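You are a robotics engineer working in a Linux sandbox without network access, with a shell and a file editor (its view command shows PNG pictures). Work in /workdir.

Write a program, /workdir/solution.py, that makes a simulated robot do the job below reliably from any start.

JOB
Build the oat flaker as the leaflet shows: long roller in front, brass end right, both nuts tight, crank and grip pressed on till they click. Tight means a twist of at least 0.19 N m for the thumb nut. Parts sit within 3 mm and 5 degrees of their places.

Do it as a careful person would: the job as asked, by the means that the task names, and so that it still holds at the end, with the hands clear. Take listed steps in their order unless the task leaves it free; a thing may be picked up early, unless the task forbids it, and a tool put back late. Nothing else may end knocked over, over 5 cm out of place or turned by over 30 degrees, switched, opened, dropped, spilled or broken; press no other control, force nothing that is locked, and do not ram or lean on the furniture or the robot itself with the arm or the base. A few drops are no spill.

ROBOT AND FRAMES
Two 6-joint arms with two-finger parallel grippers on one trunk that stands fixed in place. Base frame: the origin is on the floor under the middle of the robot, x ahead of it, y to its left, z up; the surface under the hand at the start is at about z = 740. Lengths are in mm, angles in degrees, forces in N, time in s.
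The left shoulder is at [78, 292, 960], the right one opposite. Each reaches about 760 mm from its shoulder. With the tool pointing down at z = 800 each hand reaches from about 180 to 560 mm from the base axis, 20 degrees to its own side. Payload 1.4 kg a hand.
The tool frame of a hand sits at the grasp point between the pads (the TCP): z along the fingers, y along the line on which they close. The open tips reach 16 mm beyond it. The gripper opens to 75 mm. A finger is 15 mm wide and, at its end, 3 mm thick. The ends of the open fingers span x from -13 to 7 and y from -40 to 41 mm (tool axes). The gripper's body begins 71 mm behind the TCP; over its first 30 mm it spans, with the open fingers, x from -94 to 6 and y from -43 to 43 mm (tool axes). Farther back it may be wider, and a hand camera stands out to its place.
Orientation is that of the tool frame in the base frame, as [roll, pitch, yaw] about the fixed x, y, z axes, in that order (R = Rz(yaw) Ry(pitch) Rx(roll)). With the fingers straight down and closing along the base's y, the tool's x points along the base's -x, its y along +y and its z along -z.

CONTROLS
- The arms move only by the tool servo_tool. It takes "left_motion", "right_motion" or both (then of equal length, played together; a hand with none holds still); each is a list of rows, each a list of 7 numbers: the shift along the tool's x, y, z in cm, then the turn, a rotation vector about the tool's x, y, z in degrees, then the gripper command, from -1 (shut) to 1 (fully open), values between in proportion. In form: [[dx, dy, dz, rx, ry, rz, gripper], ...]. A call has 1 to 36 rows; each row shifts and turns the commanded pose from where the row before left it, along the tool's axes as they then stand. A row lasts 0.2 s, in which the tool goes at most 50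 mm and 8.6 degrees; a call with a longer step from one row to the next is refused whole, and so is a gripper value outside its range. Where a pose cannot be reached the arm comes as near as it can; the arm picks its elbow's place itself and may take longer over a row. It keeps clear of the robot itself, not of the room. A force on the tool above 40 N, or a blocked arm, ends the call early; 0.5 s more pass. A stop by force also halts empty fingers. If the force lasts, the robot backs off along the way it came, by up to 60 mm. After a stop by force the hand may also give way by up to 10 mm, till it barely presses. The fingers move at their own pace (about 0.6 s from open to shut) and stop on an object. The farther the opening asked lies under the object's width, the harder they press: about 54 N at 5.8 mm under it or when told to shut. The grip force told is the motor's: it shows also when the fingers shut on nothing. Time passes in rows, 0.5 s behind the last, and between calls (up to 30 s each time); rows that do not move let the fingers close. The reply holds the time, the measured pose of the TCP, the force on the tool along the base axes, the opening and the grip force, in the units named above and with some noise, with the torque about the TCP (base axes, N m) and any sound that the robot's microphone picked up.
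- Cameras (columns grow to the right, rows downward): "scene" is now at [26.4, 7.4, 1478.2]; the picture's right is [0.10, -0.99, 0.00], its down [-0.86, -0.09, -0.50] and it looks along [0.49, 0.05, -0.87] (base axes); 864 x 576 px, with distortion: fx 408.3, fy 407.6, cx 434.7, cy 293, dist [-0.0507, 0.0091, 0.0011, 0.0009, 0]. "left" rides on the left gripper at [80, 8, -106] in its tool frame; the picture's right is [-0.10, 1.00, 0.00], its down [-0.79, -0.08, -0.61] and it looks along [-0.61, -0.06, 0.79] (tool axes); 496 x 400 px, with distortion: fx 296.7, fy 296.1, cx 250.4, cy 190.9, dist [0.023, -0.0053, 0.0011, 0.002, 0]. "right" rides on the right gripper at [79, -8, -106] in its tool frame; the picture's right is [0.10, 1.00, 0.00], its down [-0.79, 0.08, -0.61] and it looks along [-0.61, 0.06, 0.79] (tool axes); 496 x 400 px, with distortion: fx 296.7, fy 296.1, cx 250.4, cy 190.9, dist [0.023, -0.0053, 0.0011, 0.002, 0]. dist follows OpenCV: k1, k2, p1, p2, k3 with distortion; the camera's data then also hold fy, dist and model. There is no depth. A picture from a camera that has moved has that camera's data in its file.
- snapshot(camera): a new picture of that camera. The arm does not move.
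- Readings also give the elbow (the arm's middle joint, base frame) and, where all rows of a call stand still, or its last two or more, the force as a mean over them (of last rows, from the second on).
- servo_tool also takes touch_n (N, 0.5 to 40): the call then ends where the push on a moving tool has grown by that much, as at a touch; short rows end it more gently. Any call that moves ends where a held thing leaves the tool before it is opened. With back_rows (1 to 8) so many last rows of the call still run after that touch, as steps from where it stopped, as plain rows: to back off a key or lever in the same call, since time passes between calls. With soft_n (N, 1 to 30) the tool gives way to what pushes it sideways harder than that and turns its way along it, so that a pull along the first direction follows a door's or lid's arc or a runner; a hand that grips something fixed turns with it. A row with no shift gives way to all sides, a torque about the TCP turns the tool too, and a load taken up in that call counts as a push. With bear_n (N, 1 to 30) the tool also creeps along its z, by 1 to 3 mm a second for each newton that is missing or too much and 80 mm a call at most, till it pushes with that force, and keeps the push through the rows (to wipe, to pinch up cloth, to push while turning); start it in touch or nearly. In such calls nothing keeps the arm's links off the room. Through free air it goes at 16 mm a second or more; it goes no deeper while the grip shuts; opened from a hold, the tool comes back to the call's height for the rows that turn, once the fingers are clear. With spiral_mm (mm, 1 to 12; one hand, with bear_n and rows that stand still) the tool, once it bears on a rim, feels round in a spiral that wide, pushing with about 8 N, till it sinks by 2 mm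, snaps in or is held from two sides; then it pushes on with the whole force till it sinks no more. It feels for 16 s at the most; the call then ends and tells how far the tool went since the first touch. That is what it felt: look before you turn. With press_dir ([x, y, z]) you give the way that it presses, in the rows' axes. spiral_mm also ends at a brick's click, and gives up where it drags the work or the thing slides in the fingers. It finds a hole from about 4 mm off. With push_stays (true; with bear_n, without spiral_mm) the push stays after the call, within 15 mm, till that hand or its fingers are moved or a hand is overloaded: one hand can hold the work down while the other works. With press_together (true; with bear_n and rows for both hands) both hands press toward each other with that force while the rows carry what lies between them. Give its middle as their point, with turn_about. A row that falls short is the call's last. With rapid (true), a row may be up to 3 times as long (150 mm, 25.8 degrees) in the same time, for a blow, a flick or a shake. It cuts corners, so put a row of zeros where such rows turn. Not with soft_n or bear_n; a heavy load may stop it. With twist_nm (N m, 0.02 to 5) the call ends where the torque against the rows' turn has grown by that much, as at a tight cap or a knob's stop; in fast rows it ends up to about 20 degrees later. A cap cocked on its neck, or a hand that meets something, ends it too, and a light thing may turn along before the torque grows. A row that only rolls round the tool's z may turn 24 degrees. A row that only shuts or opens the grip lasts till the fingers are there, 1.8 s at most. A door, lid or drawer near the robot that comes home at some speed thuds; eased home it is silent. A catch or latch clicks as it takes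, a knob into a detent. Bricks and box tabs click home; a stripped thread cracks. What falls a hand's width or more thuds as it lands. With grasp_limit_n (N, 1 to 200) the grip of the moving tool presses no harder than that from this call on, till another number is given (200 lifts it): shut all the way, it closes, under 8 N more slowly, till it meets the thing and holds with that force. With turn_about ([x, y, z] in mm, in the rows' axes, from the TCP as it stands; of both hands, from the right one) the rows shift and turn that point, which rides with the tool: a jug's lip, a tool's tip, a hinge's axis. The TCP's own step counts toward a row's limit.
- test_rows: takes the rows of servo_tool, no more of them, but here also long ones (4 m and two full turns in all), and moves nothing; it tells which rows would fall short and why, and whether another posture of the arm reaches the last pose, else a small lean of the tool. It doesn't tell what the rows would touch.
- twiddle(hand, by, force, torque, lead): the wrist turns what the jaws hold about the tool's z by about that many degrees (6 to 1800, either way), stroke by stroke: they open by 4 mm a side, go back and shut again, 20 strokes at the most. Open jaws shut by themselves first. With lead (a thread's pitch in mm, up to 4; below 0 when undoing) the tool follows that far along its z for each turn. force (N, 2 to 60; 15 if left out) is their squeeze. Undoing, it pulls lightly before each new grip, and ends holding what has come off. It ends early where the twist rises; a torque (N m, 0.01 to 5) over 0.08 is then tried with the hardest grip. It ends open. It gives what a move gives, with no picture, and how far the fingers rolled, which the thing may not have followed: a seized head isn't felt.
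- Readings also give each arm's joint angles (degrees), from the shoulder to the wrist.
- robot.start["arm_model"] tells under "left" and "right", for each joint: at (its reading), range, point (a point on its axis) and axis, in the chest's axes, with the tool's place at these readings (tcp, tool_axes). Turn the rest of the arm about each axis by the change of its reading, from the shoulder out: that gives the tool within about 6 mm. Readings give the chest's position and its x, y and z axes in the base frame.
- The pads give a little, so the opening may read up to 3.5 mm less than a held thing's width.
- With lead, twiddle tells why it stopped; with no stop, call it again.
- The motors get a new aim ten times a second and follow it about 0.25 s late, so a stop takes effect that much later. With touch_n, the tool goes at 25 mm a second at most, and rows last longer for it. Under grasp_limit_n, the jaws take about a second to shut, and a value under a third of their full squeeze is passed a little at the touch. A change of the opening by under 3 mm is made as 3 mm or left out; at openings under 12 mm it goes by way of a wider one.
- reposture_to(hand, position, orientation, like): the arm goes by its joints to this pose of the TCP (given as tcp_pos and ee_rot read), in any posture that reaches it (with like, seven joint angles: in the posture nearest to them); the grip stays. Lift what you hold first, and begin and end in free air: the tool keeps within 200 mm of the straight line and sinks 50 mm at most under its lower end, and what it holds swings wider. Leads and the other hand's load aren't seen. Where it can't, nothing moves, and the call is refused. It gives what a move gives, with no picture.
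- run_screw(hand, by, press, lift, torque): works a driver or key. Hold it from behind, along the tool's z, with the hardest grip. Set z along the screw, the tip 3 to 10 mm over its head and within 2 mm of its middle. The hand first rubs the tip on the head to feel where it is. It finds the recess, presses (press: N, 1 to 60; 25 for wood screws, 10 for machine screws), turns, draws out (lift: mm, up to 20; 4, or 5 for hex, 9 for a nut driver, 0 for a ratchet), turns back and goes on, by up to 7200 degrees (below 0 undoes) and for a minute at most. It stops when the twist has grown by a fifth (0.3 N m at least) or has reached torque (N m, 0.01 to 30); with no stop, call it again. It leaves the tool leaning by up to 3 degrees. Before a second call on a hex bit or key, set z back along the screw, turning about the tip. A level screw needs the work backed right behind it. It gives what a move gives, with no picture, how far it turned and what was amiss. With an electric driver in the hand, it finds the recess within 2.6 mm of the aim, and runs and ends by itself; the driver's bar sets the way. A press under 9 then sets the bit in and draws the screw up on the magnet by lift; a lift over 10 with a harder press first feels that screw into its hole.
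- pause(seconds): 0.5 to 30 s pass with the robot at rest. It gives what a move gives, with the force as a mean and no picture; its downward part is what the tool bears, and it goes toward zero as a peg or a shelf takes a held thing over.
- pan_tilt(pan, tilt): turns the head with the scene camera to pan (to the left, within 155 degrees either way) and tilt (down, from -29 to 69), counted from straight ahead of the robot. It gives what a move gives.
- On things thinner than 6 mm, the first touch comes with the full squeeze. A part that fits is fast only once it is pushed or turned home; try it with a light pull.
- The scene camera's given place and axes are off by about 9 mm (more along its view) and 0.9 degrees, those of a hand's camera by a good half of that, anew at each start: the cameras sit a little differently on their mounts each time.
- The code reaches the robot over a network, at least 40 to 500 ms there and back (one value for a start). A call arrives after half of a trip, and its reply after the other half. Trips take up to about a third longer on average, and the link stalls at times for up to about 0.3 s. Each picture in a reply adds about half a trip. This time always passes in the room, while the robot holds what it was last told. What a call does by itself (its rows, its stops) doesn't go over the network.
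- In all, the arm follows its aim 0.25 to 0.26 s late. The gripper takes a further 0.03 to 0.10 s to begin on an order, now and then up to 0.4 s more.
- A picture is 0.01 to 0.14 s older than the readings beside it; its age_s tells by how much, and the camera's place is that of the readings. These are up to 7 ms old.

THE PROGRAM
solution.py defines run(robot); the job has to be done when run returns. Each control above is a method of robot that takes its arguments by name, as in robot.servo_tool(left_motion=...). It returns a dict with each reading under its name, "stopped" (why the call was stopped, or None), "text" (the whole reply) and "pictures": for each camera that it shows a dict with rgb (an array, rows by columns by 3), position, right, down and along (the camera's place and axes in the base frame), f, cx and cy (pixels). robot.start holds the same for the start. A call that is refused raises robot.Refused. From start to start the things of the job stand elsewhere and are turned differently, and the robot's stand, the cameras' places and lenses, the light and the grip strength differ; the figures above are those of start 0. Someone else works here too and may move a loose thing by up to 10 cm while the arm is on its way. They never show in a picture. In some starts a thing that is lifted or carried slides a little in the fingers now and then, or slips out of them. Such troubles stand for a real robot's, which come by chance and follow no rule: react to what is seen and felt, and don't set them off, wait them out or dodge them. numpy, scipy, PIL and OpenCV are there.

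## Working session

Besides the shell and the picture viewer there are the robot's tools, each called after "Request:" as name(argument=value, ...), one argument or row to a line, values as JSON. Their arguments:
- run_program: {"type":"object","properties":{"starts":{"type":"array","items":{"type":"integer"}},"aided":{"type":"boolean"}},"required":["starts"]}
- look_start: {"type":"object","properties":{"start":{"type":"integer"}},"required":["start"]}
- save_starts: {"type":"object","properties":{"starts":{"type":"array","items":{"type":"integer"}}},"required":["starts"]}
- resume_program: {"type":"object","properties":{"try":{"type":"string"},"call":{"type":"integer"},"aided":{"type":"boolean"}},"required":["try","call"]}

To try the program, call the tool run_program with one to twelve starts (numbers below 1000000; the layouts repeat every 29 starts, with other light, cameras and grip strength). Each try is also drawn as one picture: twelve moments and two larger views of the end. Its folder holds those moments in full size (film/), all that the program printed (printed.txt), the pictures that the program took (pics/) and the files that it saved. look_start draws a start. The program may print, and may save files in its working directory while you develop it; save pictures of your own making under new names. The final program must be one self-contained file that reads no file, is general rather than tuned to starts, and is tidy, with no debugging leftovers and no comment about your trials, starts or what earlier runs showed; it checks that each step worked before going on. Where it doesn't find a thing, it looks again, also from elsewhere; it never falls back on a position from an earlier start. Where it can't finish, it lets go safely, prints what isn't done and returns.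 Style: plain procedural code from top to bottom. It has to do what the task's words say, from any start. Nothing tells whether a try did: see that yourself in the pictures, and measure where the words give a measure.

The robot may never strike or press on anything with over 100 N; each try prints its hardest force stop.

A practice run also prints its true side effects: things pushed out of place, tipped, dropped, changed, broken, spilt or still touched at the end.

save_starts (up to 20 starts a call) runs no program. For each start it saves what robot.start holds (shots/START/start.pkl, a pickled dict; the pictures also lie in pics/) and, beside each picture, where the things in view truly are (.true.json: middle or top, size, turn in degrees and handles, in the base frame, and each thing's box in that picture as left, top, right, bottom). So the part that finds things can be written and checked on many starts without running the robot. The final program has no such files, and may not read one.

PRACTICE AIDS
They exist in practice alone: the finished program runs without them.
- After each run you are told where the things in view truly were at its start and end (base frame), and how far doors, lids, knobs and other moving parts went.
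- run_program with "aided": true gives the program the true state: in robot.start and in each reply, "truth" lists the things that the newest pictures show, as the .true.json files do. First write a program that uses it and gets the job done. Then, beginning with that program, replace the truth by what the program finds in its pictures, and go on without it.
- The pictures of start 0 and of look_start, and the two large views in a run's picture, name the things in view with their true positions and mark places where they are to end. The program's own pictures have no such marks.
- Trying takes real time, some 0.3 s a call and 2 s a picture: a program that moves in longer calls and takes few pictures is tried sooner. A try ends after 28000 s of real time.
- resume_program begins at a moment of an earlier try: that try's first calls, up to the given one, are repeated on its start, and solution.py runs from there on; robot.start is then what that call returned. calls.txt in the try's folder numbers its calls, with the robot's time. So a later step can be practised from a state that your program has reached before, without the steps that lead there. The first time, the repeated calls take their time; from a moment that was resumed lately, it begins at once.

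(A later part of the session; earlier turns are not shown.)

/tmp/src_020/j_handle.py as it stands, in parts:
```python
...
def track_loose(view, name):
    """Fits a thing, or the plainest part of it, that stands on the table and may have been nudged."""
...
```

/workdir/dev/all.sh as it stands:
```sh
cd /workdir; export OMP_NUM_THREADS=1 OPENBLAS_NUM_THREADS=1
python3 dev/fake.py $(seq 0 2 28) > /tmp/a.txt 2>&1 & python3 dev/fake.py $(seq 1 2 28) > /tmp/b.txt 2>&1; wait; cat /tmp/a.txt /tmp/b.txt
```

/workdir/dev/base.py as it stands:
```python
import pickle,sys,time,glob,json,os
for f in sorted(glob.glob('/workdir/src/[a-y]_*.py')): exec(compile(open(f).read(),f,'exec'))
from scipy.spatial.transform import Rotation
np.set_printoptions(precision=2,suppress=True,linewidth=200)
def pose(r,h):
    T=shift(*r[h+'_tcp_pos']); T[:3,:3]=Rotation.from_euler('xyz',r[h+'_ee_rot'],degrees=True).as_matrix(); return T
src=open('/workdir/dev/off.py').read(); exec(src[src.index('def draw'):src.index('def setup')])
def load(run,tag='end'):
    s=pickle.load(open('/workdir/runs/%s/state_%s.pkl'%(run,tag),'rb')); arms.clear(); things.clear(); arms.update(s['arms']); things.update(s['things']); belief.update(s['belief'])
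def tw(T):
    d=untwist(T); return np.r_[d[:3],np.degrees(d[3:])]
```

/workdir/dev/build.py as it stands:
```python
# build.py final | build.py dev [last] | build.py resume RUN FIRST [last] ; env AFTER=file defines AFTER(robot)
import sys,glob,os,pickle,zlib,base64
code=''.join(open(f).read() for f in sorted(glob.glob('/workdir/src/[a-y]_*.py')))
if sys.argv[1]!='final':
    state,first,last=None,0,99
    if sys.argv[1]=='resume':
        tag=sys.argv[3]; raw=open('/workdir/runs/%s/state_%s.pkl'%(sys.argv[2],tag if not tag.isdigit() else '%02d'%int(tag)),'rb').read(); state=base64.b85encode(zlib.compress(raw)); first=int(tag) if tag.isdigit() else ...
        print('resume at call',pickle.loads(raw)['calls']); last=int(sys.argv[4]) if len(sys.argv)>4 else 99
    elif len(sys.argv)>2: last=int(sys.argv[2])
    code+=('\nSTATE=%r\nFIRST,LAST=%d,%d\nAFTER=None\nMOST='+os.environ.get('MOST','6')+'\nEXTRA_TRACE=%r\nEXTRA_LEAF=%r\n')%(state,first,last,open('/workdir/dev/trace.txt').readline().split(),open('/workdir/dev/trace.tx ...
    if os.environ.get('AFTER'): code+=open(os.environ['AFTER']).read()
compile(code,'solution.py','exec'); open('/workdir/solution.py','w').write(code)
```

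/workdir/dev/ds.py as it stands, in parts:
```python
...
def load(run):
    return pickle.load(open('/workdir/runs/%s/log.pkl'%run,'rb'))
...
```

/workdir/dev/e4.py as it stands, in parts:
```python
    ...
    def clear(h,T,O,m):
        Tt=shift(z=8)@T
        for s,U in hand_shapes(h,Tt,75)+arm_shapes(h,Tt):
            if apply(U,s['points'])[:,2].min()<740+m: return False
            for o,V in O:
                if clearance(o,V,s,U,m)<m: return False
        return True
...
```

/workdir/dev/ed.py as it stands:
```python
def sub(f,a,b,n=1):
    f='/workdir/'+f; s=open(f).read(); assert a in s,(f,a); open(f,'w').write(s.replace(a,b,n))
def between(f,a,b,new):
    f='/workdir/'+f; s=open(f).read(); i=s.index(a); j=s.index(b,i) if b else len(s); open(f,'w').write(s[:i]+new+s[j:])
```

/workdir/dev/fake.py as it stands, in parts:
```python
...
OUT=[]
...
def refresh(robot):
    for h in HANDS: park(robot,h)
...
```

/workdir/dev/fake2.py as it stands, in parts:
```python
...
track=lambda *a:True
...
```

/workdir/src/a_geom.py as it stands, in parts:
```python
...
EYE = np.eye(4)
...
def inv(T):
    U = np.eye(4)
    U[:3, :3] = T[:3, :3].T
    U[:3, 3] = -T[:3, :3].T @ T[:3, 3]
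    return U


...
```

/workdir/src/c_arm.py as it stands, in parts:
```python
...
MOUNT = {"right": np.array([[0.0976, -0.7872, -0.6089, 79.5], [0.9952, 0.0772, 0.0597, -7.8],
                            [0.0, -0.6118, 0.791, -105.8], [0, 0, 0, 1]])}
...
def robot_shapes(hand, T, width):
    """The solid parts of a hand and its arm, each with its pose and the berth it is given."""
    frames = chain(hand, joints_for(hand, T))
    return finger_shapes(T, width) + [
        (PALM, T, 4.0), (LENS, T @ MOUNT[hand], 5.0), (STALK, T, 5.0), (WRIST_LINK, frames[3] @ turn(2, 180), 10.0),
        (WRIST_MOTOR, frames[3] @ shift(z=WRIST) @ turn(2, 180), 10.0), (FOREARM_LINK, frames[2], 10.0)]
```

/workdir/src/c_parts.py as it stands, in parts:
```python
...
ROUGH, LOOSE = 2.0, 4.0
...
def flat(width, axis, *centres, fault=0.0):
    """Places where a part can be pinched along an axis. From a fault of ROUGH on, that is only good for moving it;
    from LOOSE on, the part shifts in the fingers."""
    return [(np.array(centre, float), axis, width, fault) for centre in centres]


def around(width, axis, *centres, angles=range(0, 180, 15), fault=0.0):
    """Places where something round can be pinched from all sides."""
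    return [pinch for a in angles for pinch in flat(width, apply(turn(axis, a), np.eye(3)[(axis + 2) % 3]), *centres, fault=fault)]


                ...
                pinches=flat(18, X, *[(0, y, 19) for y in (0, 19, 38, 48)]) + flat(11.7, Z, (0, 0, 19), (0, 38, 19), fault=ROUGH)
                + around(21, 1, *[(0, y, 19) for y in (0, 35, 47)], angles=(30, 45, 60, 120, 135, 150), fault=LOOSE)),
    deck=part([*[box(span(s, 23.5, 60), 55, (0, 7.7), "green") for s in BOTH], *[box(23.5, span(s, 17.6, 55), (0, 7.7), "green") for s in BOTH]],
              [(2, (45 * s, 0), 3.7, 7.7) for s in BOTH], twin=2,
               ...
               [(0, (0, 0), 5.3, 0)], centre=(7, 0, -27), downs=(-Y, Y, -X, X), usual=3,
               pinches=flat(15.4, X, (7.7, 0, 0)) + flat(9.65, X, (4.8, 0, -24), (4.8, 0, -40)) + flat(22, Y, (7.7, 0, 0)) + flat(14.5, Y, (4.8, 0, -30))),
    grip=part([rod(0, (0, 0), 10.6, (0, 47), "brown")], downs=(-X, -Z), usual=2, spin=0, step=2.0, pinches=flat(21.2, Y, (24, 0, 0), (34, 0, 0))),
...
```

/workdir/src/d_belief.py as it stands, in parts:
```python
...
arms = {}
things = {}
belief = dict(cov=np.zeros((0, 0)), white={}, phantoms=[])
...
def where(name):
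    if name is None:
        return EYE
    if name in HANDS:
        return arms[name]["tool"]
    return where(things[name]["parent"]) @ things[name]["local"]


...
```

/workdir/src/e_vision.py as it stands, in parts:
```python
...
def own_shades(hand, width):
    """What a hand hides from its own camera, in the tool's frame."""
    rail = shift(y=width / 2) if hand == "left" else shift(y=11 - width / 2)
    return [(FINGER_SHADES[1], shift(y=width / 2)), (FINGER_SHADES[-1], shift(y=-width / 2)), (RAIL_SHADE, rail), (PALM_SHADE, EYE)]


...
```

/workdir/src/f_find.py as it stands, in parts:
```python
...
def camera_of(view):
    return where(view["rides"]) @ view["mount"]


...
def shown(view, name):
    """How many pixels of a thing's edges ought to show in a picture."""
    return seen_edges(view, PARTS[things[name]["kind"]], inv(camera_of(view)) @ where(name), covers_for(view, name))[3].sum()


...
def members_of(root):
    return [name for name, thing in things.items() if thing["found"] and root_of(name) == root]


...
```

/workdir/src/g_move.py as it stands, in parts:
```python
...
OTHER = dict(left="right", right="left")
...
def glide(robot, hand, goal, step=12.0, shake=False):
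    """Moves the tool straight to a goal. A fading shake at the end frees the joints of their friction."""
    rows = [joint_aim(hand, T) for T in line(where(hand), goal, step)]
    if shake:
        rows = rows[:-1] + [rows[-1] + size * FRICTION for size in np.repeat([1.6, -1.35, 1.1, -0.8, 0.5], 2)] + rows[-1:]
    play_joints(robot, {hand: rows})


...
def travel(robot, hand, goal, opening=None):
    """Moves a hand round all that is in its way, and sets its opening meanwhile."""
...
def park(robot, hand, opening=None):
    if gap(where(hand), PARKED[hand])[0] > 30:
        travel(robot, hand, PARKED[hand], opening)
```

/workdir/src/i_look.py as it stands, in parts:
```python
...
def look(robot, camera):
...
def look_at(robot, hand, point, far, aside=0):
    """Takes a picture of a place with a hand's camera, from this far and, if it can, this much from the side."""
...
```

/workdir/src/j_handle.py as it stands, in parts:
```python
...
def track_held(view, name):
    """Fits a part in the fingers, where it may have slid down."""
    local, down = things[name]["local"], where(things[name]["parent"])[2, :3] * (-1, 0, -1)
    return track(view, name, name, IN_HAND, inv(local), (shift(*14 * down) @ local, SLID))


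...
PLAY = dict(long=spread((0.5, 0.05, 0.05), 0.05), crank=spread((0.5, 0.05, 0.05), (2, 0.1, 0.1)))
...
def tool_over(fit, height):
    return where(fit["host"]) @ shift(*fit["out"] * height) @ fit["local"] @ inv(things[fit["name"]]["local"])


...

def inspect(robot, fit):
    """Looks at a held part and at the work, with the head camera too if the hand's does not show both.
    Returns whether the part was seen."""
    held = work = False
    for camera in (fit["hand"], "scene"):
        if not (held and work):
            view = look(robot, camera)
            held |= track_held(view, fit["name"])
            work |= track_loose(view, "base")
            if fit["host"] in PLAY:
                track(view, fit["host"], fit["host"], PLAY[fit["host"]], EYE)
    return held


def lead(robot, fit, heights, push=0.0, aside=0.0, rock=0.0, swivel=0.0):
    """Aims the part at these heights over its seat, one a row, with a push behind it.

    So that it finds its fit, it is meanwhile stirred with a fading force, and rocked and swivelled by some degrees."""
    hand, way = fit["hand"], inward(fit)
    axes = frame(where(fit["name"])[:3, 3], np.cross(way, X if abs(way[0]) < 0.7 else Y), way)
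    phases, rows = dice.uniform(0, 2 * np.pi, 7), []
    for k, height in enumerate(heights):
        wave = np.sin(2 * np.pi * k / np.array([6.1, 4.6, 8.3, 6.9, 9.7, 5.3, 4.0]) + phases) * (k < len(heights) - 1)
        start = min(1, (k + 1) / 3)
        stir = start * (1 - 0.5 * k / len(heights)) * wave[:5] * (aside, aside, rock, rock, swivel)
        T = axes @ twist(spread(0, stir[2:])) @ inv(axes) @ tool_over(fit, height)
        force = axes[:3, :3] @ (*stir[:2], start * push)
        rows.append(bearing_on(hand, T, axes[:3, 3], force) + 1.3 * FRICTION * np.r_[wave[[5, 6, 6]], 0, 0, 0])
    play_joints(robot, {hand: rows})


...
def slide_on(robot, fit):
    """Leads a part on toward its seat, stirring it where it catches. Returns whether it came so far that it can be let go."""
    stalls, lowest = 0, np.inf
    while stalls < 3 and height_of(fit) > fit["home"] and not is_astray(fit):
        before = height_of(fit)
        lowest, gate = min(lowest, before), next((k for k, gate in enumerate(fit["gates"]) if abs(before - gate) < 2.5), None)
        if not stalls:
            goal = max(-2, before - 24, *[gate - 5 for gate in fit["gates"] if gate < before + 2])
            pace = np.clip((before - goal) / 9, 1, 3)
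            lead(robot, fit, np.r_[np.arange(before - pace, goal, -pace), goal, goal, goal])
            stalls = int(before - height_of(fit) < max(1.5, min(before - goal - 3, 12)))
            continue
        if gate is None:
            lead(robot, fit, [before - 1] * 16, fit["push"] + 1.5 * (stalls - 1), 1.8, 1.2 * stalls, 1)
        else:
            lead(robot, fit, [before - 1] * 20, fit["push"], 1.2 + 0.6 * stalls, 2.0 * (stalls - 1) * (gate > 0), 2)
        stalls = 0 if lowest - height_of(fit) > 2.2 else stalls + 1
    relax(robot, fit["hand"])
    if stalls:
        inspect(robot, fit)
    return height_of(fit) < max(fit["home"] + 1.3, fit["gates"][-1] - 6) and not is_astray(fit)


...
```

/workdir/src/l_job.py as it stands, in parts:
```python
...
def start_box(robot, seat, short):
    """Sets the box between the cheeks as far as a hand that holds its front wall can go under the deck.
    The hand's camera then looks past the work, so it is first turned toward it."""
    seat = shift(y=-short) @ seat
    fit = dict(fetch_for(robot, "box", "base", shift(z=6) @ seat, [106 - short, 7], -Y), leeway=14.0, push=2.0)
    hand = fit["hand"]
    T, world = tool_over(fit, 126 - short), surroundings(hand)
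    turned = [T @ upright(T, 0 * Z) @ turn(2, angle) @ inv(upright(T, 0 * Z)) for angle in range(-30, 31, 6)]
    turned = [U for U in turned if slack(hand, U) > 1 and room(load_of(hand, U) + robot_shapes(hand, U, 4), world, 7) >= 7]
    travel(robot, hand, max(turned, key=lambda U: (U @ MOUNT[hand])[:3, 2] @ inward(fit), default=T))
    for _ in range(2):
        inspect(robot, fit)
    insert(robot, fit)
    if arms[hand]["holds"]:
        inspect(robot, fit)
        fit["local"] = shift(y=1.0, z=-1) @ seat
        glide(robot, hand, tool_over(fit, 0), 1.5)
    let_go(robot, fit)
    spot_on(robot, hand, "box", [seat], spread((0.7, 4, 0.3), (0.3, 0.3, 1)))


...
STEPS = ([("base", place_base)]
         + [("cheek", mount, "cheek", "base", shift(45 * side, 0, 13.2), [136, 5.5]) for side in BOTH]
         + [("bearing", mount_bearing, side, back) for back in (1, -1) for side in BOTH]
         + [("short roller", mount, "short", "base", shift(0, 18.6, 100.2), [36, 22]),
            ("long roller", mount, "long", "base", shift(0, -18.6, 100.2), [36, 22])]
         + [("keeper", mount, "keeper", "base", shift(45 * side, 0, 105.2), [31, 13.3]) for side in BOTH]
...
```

```bash
cd /workdir && export OMP_NUM_THREADS=1 OPENBLAS_NUM_THREADS=1 && python3 - <<'E'
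exec(open('dev/ed.py').read())
between('src/j_handle.py','def inspect(robot, fit):','def lead(robot','''def inspect(robot, fit):
    """Looks at a held part and at the work, with the other hand's camera too if the hand's own does not show both well.
    Returns whether the part was seen."""
    hand, name = fit["hand"], fit["name"]
    view = look(robot, hand)
    held, work = track_held(view, name), track_loose(view, "base")
    if fit["host"] in PLAY:
        track(view, fit["host"], fit["host"], PLAY[fit["host"]], EYE)
    if not (held and work and sum(shown(view, member) for member in members_of("base")) > 230):
        view = look_at(robot, OTHER[hand], where(name)[:3, 3], 250)
        track_loose(view, "base")
        held |= track_held(view, name)
        park(robot, OTHER[hand])
    return held


''')
sub('src/j_handle.py','''    if stalls:
        inspect(robot, fit)
    return height''','''    inspect(robot, fit)
    return height''')
sub('src/c_parts.py','flat(9.65, X, (4.8, 0, -24), (4.8, 0, -40)) + flat(22, Y, (7.7, 0, 0)) + flat(14.5, Y, (4.8, 0, -30))),',
 'flat(9.65, X, (4.8, 0, -24)) + flat(9.65, X, (4.8, 0, -40), fault=ROUGH)\n               + flat(22, Y, (7.7, 0, 0)) + flat(14.5, Y, (4.8, 0, -30))),')
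sub('src/c_parts.py','''angles=(30, 45, 60, 120, 135, 150), fault=LOOSE)),''','''angles=(30, 45, 60, 120, 135, 150), fault=LOOSE)
                + around(16, 1, (0, 0, 19), (0, 38, 19), angles=(75, 105), fault=LOOSE)),''')
sub('src/l_job.py','''    if arms[hand]["holds"]:
        inspect(robot, fit)
        fit["local"]''','''    if arms[hand]["holds"]:
        fit["local"]''')
E
cat >> dev/fake2.py <<'E'
_ins=insert
def insert(robot,fit):
    if things[fit['name']]['kind'] in os.environ.get('EYE','hopper').split():
        h=fit['hand']; o=OTHER[h]; travel(robot,h,tool_over(fit,fit['gates'][0]+22))
        for height in (fit['gates'][0]+22,0):
            glide(robot,h,tool_over(fit,height)); look_at(robot,o,where(fit['name'])[:3,3],250)
            view=dict(f=296.7,fy=296.1,cx=250.4,cy=190.9,dist=np.zeros(5),rgb=np.empty((400,496,0)),rides=o,mount=MOUNT[o]); T=where(h)
            view['shades']=[(s,inv(view['mount'])@U) for s,U in own_shades(o,75)]+[(s,inv(camera_of(view))@U) for s,U,_ in robot_shapes(h,T,arms[h]['width'])]
            OUT.append('[%d %d/%d]'%(np.linalg.norm(camera_of(view)[:3,3]-where(fit['name'])[:3,3]),shown(view,fit['name']),sum(shown(view,m) for m in members_of('base')))); park(robot,o)
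        glide(robot,h,tool_over(fit,fit['gates'][0]+22))
    _ins(robot,fit)
E
python3 dev/undef.py; timeout 570 bash dev/all.sh | cut -c1-420
```

```text
unused ['_begin', 'after_tight', 'finger_shape', 'mount_bearing', 'os', 'screw_nut']
0 34s/8 ~bear0 ~bear0 ~nut 0 S5/5(65@48,65@48) l29 l29 l15 r29 l15 l15 l21 l59 l15 ~keep4 l15 r30 l14 Nl234 l15 Nl222 ~box0 ~grip0 l30 C(a90 w10 at[  5.  12. -18.]) Pl11/0.05 Pr17/0.12 E r45 Pl11/0.05 Pr28/0.31 [300 923/2974] [300 745/3234] r29 r45 l0
2 27s/8 ~grip0 ~nut 0 ~nut 0 S7/7(65@48,65@48) l29 l29 l30 r30 l15 l29 l21 l60 l30 l30 r30 r30 Nl222 l29 Nr228 ~box0 ~grip0 r15 C(a90 w10 at[  5.  13. -21.]) Pl11/0.03 Pr15/0.02 E r30 Pl11/0.03 Pr28/0.38 [360 780/2699] [360 697/2551] r45 r30 ~box0 r0
4 32s/8 ~grip0 ~nut 0 ~nut 0 S6/6(65@48,65@48) l29 l29 l29 l29 l29 ~bear4 r29 l21 l60 ~keep4 l30 ~keep4 l30 r30 l15 Nl228 l30 Nr222 ~box0 ~grip0 r15 C(a90 w10 at[  5.  13. -21.]) Pl11/0.04 Pr17/0.08 E r30 Pl11/0.04 Pr28/0.34 [300 1052/2975] [300 951/3092] r30 r30 ~box0 r0
6 34s/10 ~bear0 ~bear0 ~grip0 ~nut 0 S6/6(65@48,65@48) l29 l29 l15 l30 l44 l30 l21 l60 l15 l15 r30 l29 Nl228 l15 Nl222 ~box0 ~grip0 r0 C(a90 w10 at[  5.  13. -21.]) Pl11/0.05 Pr17/0.11 E r45 Pl11/0.05 Pr25/0.34 [360 763/2857] [360 617/2704] r45 r30 ~box0 r29
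8 41s/15 ~bear0 ~grip0 ~nut 0 ~nut 0 S14/21(65@48,85@62) S8/8(65@48,85@62) l29 l29 l15 r15 l0 l15 l21 l59 l15 ~keep4 l30 r30 l15 Nl234 r14 Nl210 ~lid0 ~grip0 r15 C(a90 w10 at[  5.  13. -21.]) Pl11/0.04 Pr17/0.09 E r30 Pl11/0.04 Pr28/0.31 [300 913/2860] [300 721/3178] r29 r30 r0
10 29s/10 ~bear0 ~box0 ~grip0 ~nut 0 ~nut 0 S9/9(65@48,65@48) l29 l29 l15 l29 l15 l29 l21 l46 ~keep4 l15 ~keep4 l30 r30 l15 Nl234 l14 Nl210 ~box0 ~lid0 r30 C(a75 w10 at[  5.  13. -18.]) Pl11/0.04 Pr17/0.09 E l49 Pl11/0.04 Pr28/0.38 [300 913/2860] [300 721/3178] r29 l30 r0
12 35s/14 ~bear0 ~bear0 ~bear0 ~grip0 ~nut 0 ~nut 0 S7/7(65@48,65@48) l29 l29 l14 r29 l15 l30 l21 l60 l30 ~keep4 l15 r29 l14 Nl228 r14 Nl222 ~box0 ~grip0 ~cran0 r15 C(a90 w10 at[  5.  13. -21.]) Pl11/0.04 Pr17/0.10 E r45 Pl11/0.04 Pr28/0.31 ~hopp4 [300 919/2921] [300 738/3205] r29 r30 r0
14 31s/10 ~bear0 ~bear0 ~cran0 ~grip0 S6/6(65@48,65@48) l29 l29 l0 r29 l15 l30 l21 l60 l15 ~keep4 l30 r29 l15 Nl228 l14 Nl222 ~box0 ~grip0 l30 C(a90 w10 at[  5.  12. -18.]) Pl11/0.04 Pr17/0.10 E r45 Pl11/0.04 Pr28/0.31 [300 1085/3021] [300 988/3092] r44 r30 r0
16 31s/8 ~bear0 ~bear0 ~bear0 ~grip0 S8/8(65@48,65@48) l29 l29 l15 r30 l15 l15 l21 l59 ~keep0 l15 ~keep4 l30 r29 l15 Nl234 r29 Nl210 ~box0 r15 C(a90 w10 at[  5.  13. -21.]) Pl11/0.04 Pr17/0.09 E r45 Pl11/0.04 Pr28/0.31 [360 751/2812] [360 593/2663] r45 r30 ~box0 r29
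18 43s/14 ~bear0 ~bear0 ~bear0 ~grip0 ~nut 0 ~nut 0 S8/8(65@48,65@48) l29 l29 l0 l30 l15 r30 l21 l60 l15 ~keep4 l30 E ~box0 ~lid0 r45 l14 Nl234 r29 Nl222 ~grip0 ~cran0 r15 C(a90 w10 at[  5.  13. -21.]) Pl11/0.05 Pr17/0.12 E r45 Pl11/0.05 Pr25/0.27 ~hopp0 [300 923/2974] [300 745/3234] r29 r45 r0
20 31s/10 ~bear0 ~box0 ~grip0 ~nut 0 ~nut 0 S6/6(65@48,65@48) l29 l29 l15 r29 l0 l29 l21 l60 l30 ~keep4 l30 r30 l15 Nl234 r14 Nl210 ~box0 ~lid0 r15 C(a90 w10 at[  5.  13. -21.]) Pl11/0.04 Pr17/0.09 E l49 Pl11/0.04 Pr28/0.31 [300 913/2860] [300 721/3178] r29 r29 ~box0 r29
22 29s/6 ~bear0 ~grip0 ~nut 0 S8/8(65@48,65@48) l29 l29 l14 r29 l15 l15 l21 l60 l30 l30 r29 l14 Nl228 r29 Nl222 ~box0 ~cran0 r15 C(a90 w10 at[  5.  13. -21.]) Pl11/0.05 Pr17/0.12 E r38 Pl11/0.05 Pr28/0.31 ~hopp0 [300 1045/3038] [300 948/3101] r44 r30 ~box0 r29
24 32s/8 ~bear0 ~grip0 ~nut 0 S4/4(65@48,65@48) l29 l29 l14 r14 l15 l15 l21 l60 l15 l30 r29 l14 Nl228 l15 Nl222 ~box0 r14 C(a90 w10 at[  5.  12. -17.]) Pl11/0.05 Pr17/0.12 E r30 Pl11/0.05 Pr28/0.31 [300 924/2954] [300 745/3224] r29 r30 r29
26 31s/9 ~bear0 ~grip0 ~nut 0 ~nut 0 S6/6(65@48,65@48) l29 l29 l29 r15 l29 r15 l21 l59 l45 l30 r30 l15 Nl228 r14 Nr222 ~box0 r15 C(a90 w10 at[  5.  13. -21.]) Pl11/0.04 Pr17/0.08 E ~grip0 l49 Pl11/0.04 Pr28/0.33 [300 1037/2979] [300 936/3083] r29 r30 r29
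28 28s/7 ~grip0 ~nut 0 ~nut 0 S7/7(65@48,65@48) l29 l29 l15 l44 l15 l30 l21 l60 l30 ~keep4 l30 r29 l14 Nl234 r14 Nl222 ~box0 ~lid0 r15 C(a90 w10 at[  5.  13. -21.]) Pl11/0.04 Pr17/0.10 E l49 Pl11/0.04 Pr28/0.31 [300 1079/3014] [300 980/3089] r44 r30 ~box0 r29
1 32s/10 ~bear0 ~bear0 ~grip0 ~nut 0 S7/7(65@48,65@48) l29 l29 l15 l29 l15 r29 l21 l60 l45 l45 r30 l14 Nl234 r29 Nl210 ~box0 ~lid0 r29 C(a90 w10 at[  5.  12. -18.]) Pl11/0.04 Pr17/0.09 E ~grip0 r45 Pl11/0.04 Pr28/0.31 [300 1139/3204] [300 1049/3143] r30 r29 r0
3 34s/13 ~bear0 ~bear0 ~grip0 ~nut 0 ~nut 0 S14/14(85@62,65@48) l29 l29 l29 r15 l30 l15 l21 l59 l15 l30 r30 r29 Nl222 l29 Nr222 ~box0 r15 C(a90 w10 at[  5.  13. -21.]) Pl11/0.04 Pr17/0.08 E r45 Pl11/0.04 Pr28/0.34 [300 1142/3177] [300 1050/3130] r30 r29 ~box0 r0
5 34s/17 ~bear0 ~bear0 ~grip0 ~nut 0 ~nut 0 S10/18(65@48,105@50) S9/9(65@48,85@62) l29 l29 r30 r29 l15 l30 l21 l59 l15 ~keep4 l30 r30 l15 Nl228 l30 Nr222 ~box0 r0 C(a90 w10 at[  5.  13. -24.]) Pl11/0.04 Pr17/0.08 E r30 Pl11/0.04 Pr28/0.33 [300 1140/3171] [300 1048/3128] r30 r29 ~box0 r29
7 31s/12 ~bear0 ~grip0 ~nut 0 S12/19(85@62,85@38) S8/8(65@48,85@62) l29 l29 l29 l15 l29 l29 l21 l60 l45 ~keep4 l30 r29 r29 Nl228 l29 Nr222 ~box0 r15 C(a90 w10 at[  5.  13. -21.]) Pl11/0.04 Pr17/0.08 E r45 Pl11/0.04 Pr28/0.34 ~hopp4 [300 1235/3373] [300 1136/3453] l30 r29 r29
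9 36s/12 ~bear0 ~deck0 ~grip0 ~nut 0 ~nut 0 S6/6(65@48,65@48) l29 l29 l15 r30 l29 r15 l21 l59 l45 ~keep4 l30 r30 l15 Nl222 r15 Nr222 ~box0 r15 C(a90 w10 at[  5.  13. -21.]) Pl11/0.03 Pr17/0.08 E ~grip0 r45 Pl11/0.03 Pr28/0.35 [300 1230/3164] [300 1133/3123] r44 r30 ~box0 r0
11 26s/8 S3/3(65@48,65@48) l29 l29 l14 l29 l14 l14 l21 l60 l15 l30 r29 l15 Nl234 l29 Nl222 ~box0 ~cran0 r15 C(a90 w10 at[  5.  13. -21.]) Pl11/0.04 Pr17/0.10 E ~grip0 l49 Pl11/0.04 Pr28/0.31 [300 1078/3014] [300 978/3090] r30 r29 ~box0 l0
13 28s/10 ~bear0 ~bear0 ~cran0 ~nut 0 ~nut 0 S8/8(65@48,65@48) l29 l29 l29 l30 l15 l15 l21 l60 l30 l45 r29 l14 Nl234 r15 Nl222 ~box0 ~grip0 r15 C(a90 w10 at[  5.  13. -21.]) Pl11/0.04 Pr17/0.10 E r30 Pl11/0.04 Pr28/0.31 [300 1041/3014] [300 942/3089] r44 r29 r0
15 31s/11 ~bear0 ~grip0 ~nut 0 ~nut 0 S7/7(105@50,65@48) l29 l29 l15 r29 l15 l44 l21 l60 l30 l45 ~deck4 l15 l14 Nl234 r29 Nl222 ~box0 r15 C(a90 w10 at[  5.  13. -21.]) Pl11/0.05 Pr17/0.12 E r45 Pl11/0.05 Pr25/0.27 [300 923/2974] [300 745/3234] r29 r45 l14
17 27s/12 ~bear0 ~grip0 ~nut 0 ~nut 0 S4/18(65@48) S15/15(85@62,105@50) l29 l29 l29 l30 l15 l15 l21 l60 l45 ~keep4 l30 r30 r29 Nl228 l29 Nr222 ~box0 r0 C(a90 w10 at[  5.  13. -24.]) Pl11/0.04 Pr17/0.08 E r29 Pl11/0.04 Pr28/0.33 ~hopp0 [300 1222/3360] [300 1124/3453] l15 r29 r0
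19 34s/7 ~bear4 ~nut 0 ~nut 0 S5/5(65@48,65@48) l29 l29 l15 l14 l15 r29 l21 l59 l45 l45 r29 l14 Nl234 r29 Nl222 ~box0 ~cran0 r15 C(a90 w10 at[  5.  13. -21.]) Pl11/0.05 Pr17/0.12 E ~grip0 l49 Pl11/0.05 Pr25/0.27 [300 923/2974] [300 745/3234] r29 r44 l0
21 28s/8 ~bear0 ~grip0 ~nut 0 S7/7(65@48,65@48) l29 l29 l14 r29 l30 l0 l21 l45 l30 l30 r30 l14 Nl234 l14 Nl210 ~box0 r15 C(a90 w10 at[  5.  13. -21.]) Pl11/0.04 Pr17/0.09 E l49 Pl11/0.04 Pr28/0.31 [300 913/2860] [300 721/3178] r29 r30 ~box0 l0
23 27s/10 ~bear0 ~bear0 ~grip0 ~nut 0 S8/8(65@48,65@48) l29 l29 l29 l30 l30 l15 l21 l60 l15 l30 r29 r29 Nl234 r14 Nl210 ~box0 ~cran0 r15 C(a90 w10 at[  5.  13. -21.]) Pl11/0.04 Pr17/0.09 E r45 Pl11/0.04 Pr28/0.31 ~hopp0 [300 1139/3205] [300 1049/3144] r30 r30 r29
25 34s/8 ~bear0 ~nut 0 ~nut 0 S7/7(65@48,105@50) l29 l29 l14 r29 l15 l0 l21 l60 l15 l30 r30 l14 Nl228 l15 Nl222 ~box0 ~grip0 l29 C(a90 w10 at[  5.  12. -18.]) Pl11/0.05 Pr17/0.12 E r50 Pl11/0.05 Pr28/0.31 [300 924/2954] [300 745/3224] r29 r29 ~box0 r29
27 37s/9 ~bear0 ~deck0 ~grip0 S6/6(65@48,65@48) l29 l29 l15 r14 l15 ~bear4 l15 l21 l60 l15 l30 l30 l15 Nl234 r15 Nl210 ~box0 ~lid0 ~cran0 r69 C(a45 w22 at[19.  0.  6.]) Pl11/0.04 Pr17/0.09 E r45 Pl11/0.04 Pr28/0.31 [300 1139/3204] [300 1049/3144] r30 r29 l14
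```

```bash
cd /workdir && export OMP_NUM_THREADS=1 OPENBLAS_NUM_THREADS=1 && rm -f /tmp/fk/1??_*.pkl; cat > /tmp/t128.py <<'E'
__name__='x'; exec(open('/workdir/dev/fake.py').read())
load('025_start128'); belief['front']=300
t0=time.time(); OUT.clear()
k=9 if not any(t['placed'] for t in things.values() if t['kind']=='keeper') else 10
refresh(None); STEPS[k][1](None,*STEPS[k][2:]); print(OUT,time.time()-t0)
E
python3 /tmp/t128.py; (timeout 540 python3 dev/mc.py 1 10 10:keeper 3:bearing 12:nut > /tmp/a.txt 2>&1 & timeout 540 python3 dev/mc.py 2 8 14:crank 15:grip 16:hopper 17:lid 11:deck 2:cheek 8:long > /tmp/b.txt 2>&1; wait); cat /tmp/a.txt /tmp/b.txt
```

```text
['~keep4', 'H', 'r15'] 5.344567537307739
10:keeper rest 0 oFAIL[100:10 no keeper] h/1 o~/1 h/0 o/0 h~/3 o/0 h/1 o~/1 h/0
10:keeper rest 1 o~/1 h~/1 oFAIL[101:10 no keeper] h~/2 o~/2 h~/2 o~/1 h~/2 o~/2 h~/2
10:keeper rest 2 oH/2 hH/3 oFAIL[102:10 no keeper] hH/2 oFAIL[103:10 no keeper] hH/3 oFAIL[104:10 no keeper] hH/2 oH/1 hH/2
3:bearing rest 0 o/0 bFAIL[105:3 no bearin] h/0 o/1 bFAIL[106:3 no bearin] h/1 o/1 bFAIL[107:3 no bearin] h/1 o/1
3:bearing rest 1 o~/6 b~/3 h~~/10 o~/6 b~/5 h~/2 o~/1 b~~/17 h~~/10 o~/3
3:bearing rest 2 o~/4 bFAIL[108:3 no bearin] h/4 o/2 b~/5 h~/4 o~/3 b~/2 h~/5 o~/2
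3:bearing rest 3 o~/7 bFAIL[109:3 no bearin] h~/6 o~/6 b~~/12 h~/6 o~/6 bFAIL[111:3 no bearin] h~/7 o~/6
12:nut rest 0 o/1 b/6 h/1 o/1 bFAIL[114:12 no nut ca] h/1 o/1 b/1 h/1 o/1
12:nut rest 1 o~/8 bFAIL[116:12 no nut ca] h~/9 o/1 bFAIL[118:12 no nut ca] h/1 oFAIL[120:12 no nut ca] bFAIL[122:12 no nut ca] h/1 o~/8
12:nut rest 2 o~/5 bFAIL[123:12 no nut ca] h~/6 o~/6 b~/9 h~/7 o~/7 b~/5 h~~/14 o~/5
14:crank rest 0 o~/4 h~~/5 o~~/4 h~~/8 o~/4 h~~/5 o~~~/7 h~~/8
14:crank rest 1 o~~H/8 h~~~/5 o~H/7 h~~~/6 o~H/6 h~~H/6 o~~H/8 h~H/7
14:crank rest 2 o~~/5 h~~~/7 o~~~/6 h~~/5 o~/4 h~/5 o~~~/11 h~~/7
14:crank rest 3 o~~H/7 h~~H/11 o~H/7 h~~/5 o~H/6 h~H/5 o~H/5 h~~H/7
15:grip rest 0 o/3 b~/10 h~/8 o/3 bFAIL[110:15 no grip c] h/3 o/3 bFAIL[112:15 no grip c]
15:grip rest 1 o~/7 bFAIL[113:15 no grip c] h/3 o/3 bFAIL[115:15 no grip c] h/4 o/3 bFAIL[117:15 no grip c]
15:grip rest 2 o~/9 bFAIL[119:15 no grip c] h~/8 o~/9 bFAIL[121:15 no place ] h~/10 o~/7 b~/8
16:hopper rest 0 o/1 h/1 o/1 h/1 o/1 h/1 o/0 h/1
16:hopper rest 1 o/1 h~/3 o/1 hFAIL[124:16 no hopper] o~/1 h/1 o~/1 h~/2
16:hopper rest 2 o/1 hFAIL[125:16 no hopper] o/1 hFAIL[126:16 no hopper] o/1 h/1 o/1 h/1
16:hopper rest 3 o~/1 h~/3 o~/1 hH/2 o~/1 h~/2 oFAIL[127:16 no hopper] h~/1
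17:lid rest 0 o/0 h/0 o/0 h/0 o/0 h/0 o/0 h/0
11:deck rest 0 o/0 h/0 o/0 h/0 o/0 h/0 o/0 h/0
2:cheek rest 0 o/0 h/0 o/0 h/0 o/0 h/0 o/0 h/0
2:cheek rest 1 o~/1 hH/4 oH/6 h~/1 o~/1 h~/1 o~~~~~~/10 h~/1
```

```bash
cd /workdir && export OMP_NUM_THREADS=1 OPENBLAS_NUM_THREADS=1 && cat dev/top.py | head -30; ls /tmp/fk/1??_*; python3 dev/top.py 3 100:10 101:10 102:10 103:10 104:10 120:12 124:16 125:16 126:16 127:16
```

```text
# top.py cols layout[:k] ... -> /tmp/m.png  top views (k = dry-run step state)
src=open('/workdir/dev/fake.py').read(); exec(src[:src.index("if __name__")])
def topview(title,sc=0.36,hands=False):
    im=np.full((int(640*sc),int(1250*sc),3),235,np.uint8)
    px=lambda P:np.c_[(660-P[:,1])*sc,(790-P[:,0])*sc].round().astype(np.int32)
    for s in (1,-1):
        for r in (490,610): cv2.circle(im,tuple(map(int,px(np.array([[60,300*s]]))[0])),int(r*sc),(200,200,255),1)
    col=dict(base=(60,150,60),cheek=(80,150,210),bearing=(0,0,200),keeper=(20,50,100),deck=(0,90,0),hopper=(160,160,110),lid=(100,170,230),box=(60,120,180),nut=(0,200,230),crank=(200,0,200),grip=(90,0,90),rack=(120,120,120),leaflet=(200,120,60),long=(60,60,60),short=(60,60,60))
    for n,t in sorted(things.items(),key=lambda x:where(x[0])[2,3]):
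        if t['found']:
            for so in PARTS[t['kind']]['solids']: cv2.polylines(im,[cv2.convexHull(px(apply(where(n),so['points'])))],True,col[t['kind']],1)
    if hands:
        for h in HANDS:
            for sh,T,_ in robot_shapes(h,where(h),arms[h]['width']): cv2.polylines(im,[cv2.convexHull(px(apply(T,sh['points'])))],True,(255,0,0),1)
    cv2.putText(im,title,(3,16),0,.55,(0,0,0),1); im[-1]=0; im[:,-1]=0; return im
if __name__=='__main__':
    ims=[]; cols=int(sys.argv[1]); sc=1.1/cols
    for a in sys.argv[2:]:
        v=list(map(int,a.split(':')))
        setup(v[0]) if len(v)==1 else back(*v)
        ims.append(topview(a,sc,len(v)>1))
    ims+=[ims[0]*0]*(-len(ims)%cols)
    cv2.imwrite('/tmp/m.png',np.vstack([np.hstack(ims[i:i+cols]) for i in range(0,len(ims),cols)]))
/tmp/fk/100_10.pkl
/tmp/fk/101_10.pkl
/tmp/fk/102_10.pkl
/tmp/fk/103_10.pkl
/tmp/fk/104_10.pkl
/tmp/fk/105_3.pkl
/tmp/fk/106_3.pkl
/tmp/fk/107_3.pkl
/tmp/fk/108_3.pkl
/tmp/fk/109_3.pkl
/tmp/fk/110_15.pkl
/tmp/fk/111_3.pkl
/tmp/fk/112_15.pkl
/tmp/fk/113_15.pkl
/tmp/fk/114_12.pkl
/tmp/fk/115_15.pkl
/tmp/fk/116_12.pkl
/tmp/fk/117_15.pkl
/tmp/fk/118_12.pkl
/tmp/fk/119_15.pkl
/tmp/fk/120_12.pkl
/tmp/fk/121_15.pkl
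/tmp/fk/122_12.pkl
/tmp/fk/123_12.pkl
/tmp/fk/124_16.pkl
/tmp/fk/125_16.pkl
/tmp/fk/126_16.pkl
/tmp/fk/127_16.pkl
```

View /tmp/m.png

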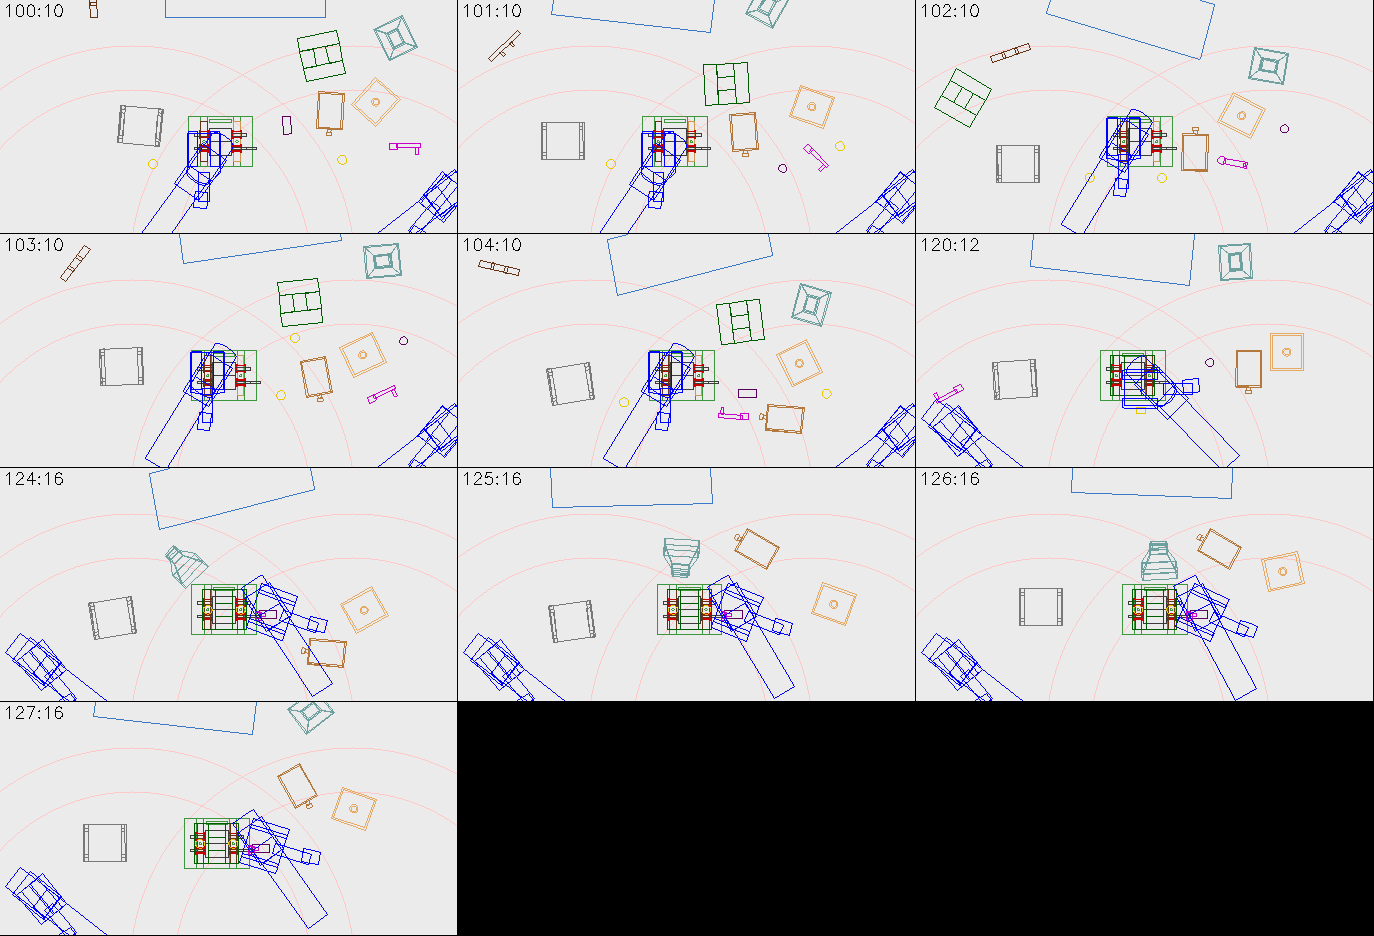

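```bash
cd /workdir && export OMP_NUM_THREADS=1 OPENBLAS_NUM_THREADS=1 && pkill -f dev/mc.py; MOST=8 python3 dev/build.py dev && rm -rf /tmp/src_026 && cp -r src /tmp/src_026
```

```text
(no output)
```

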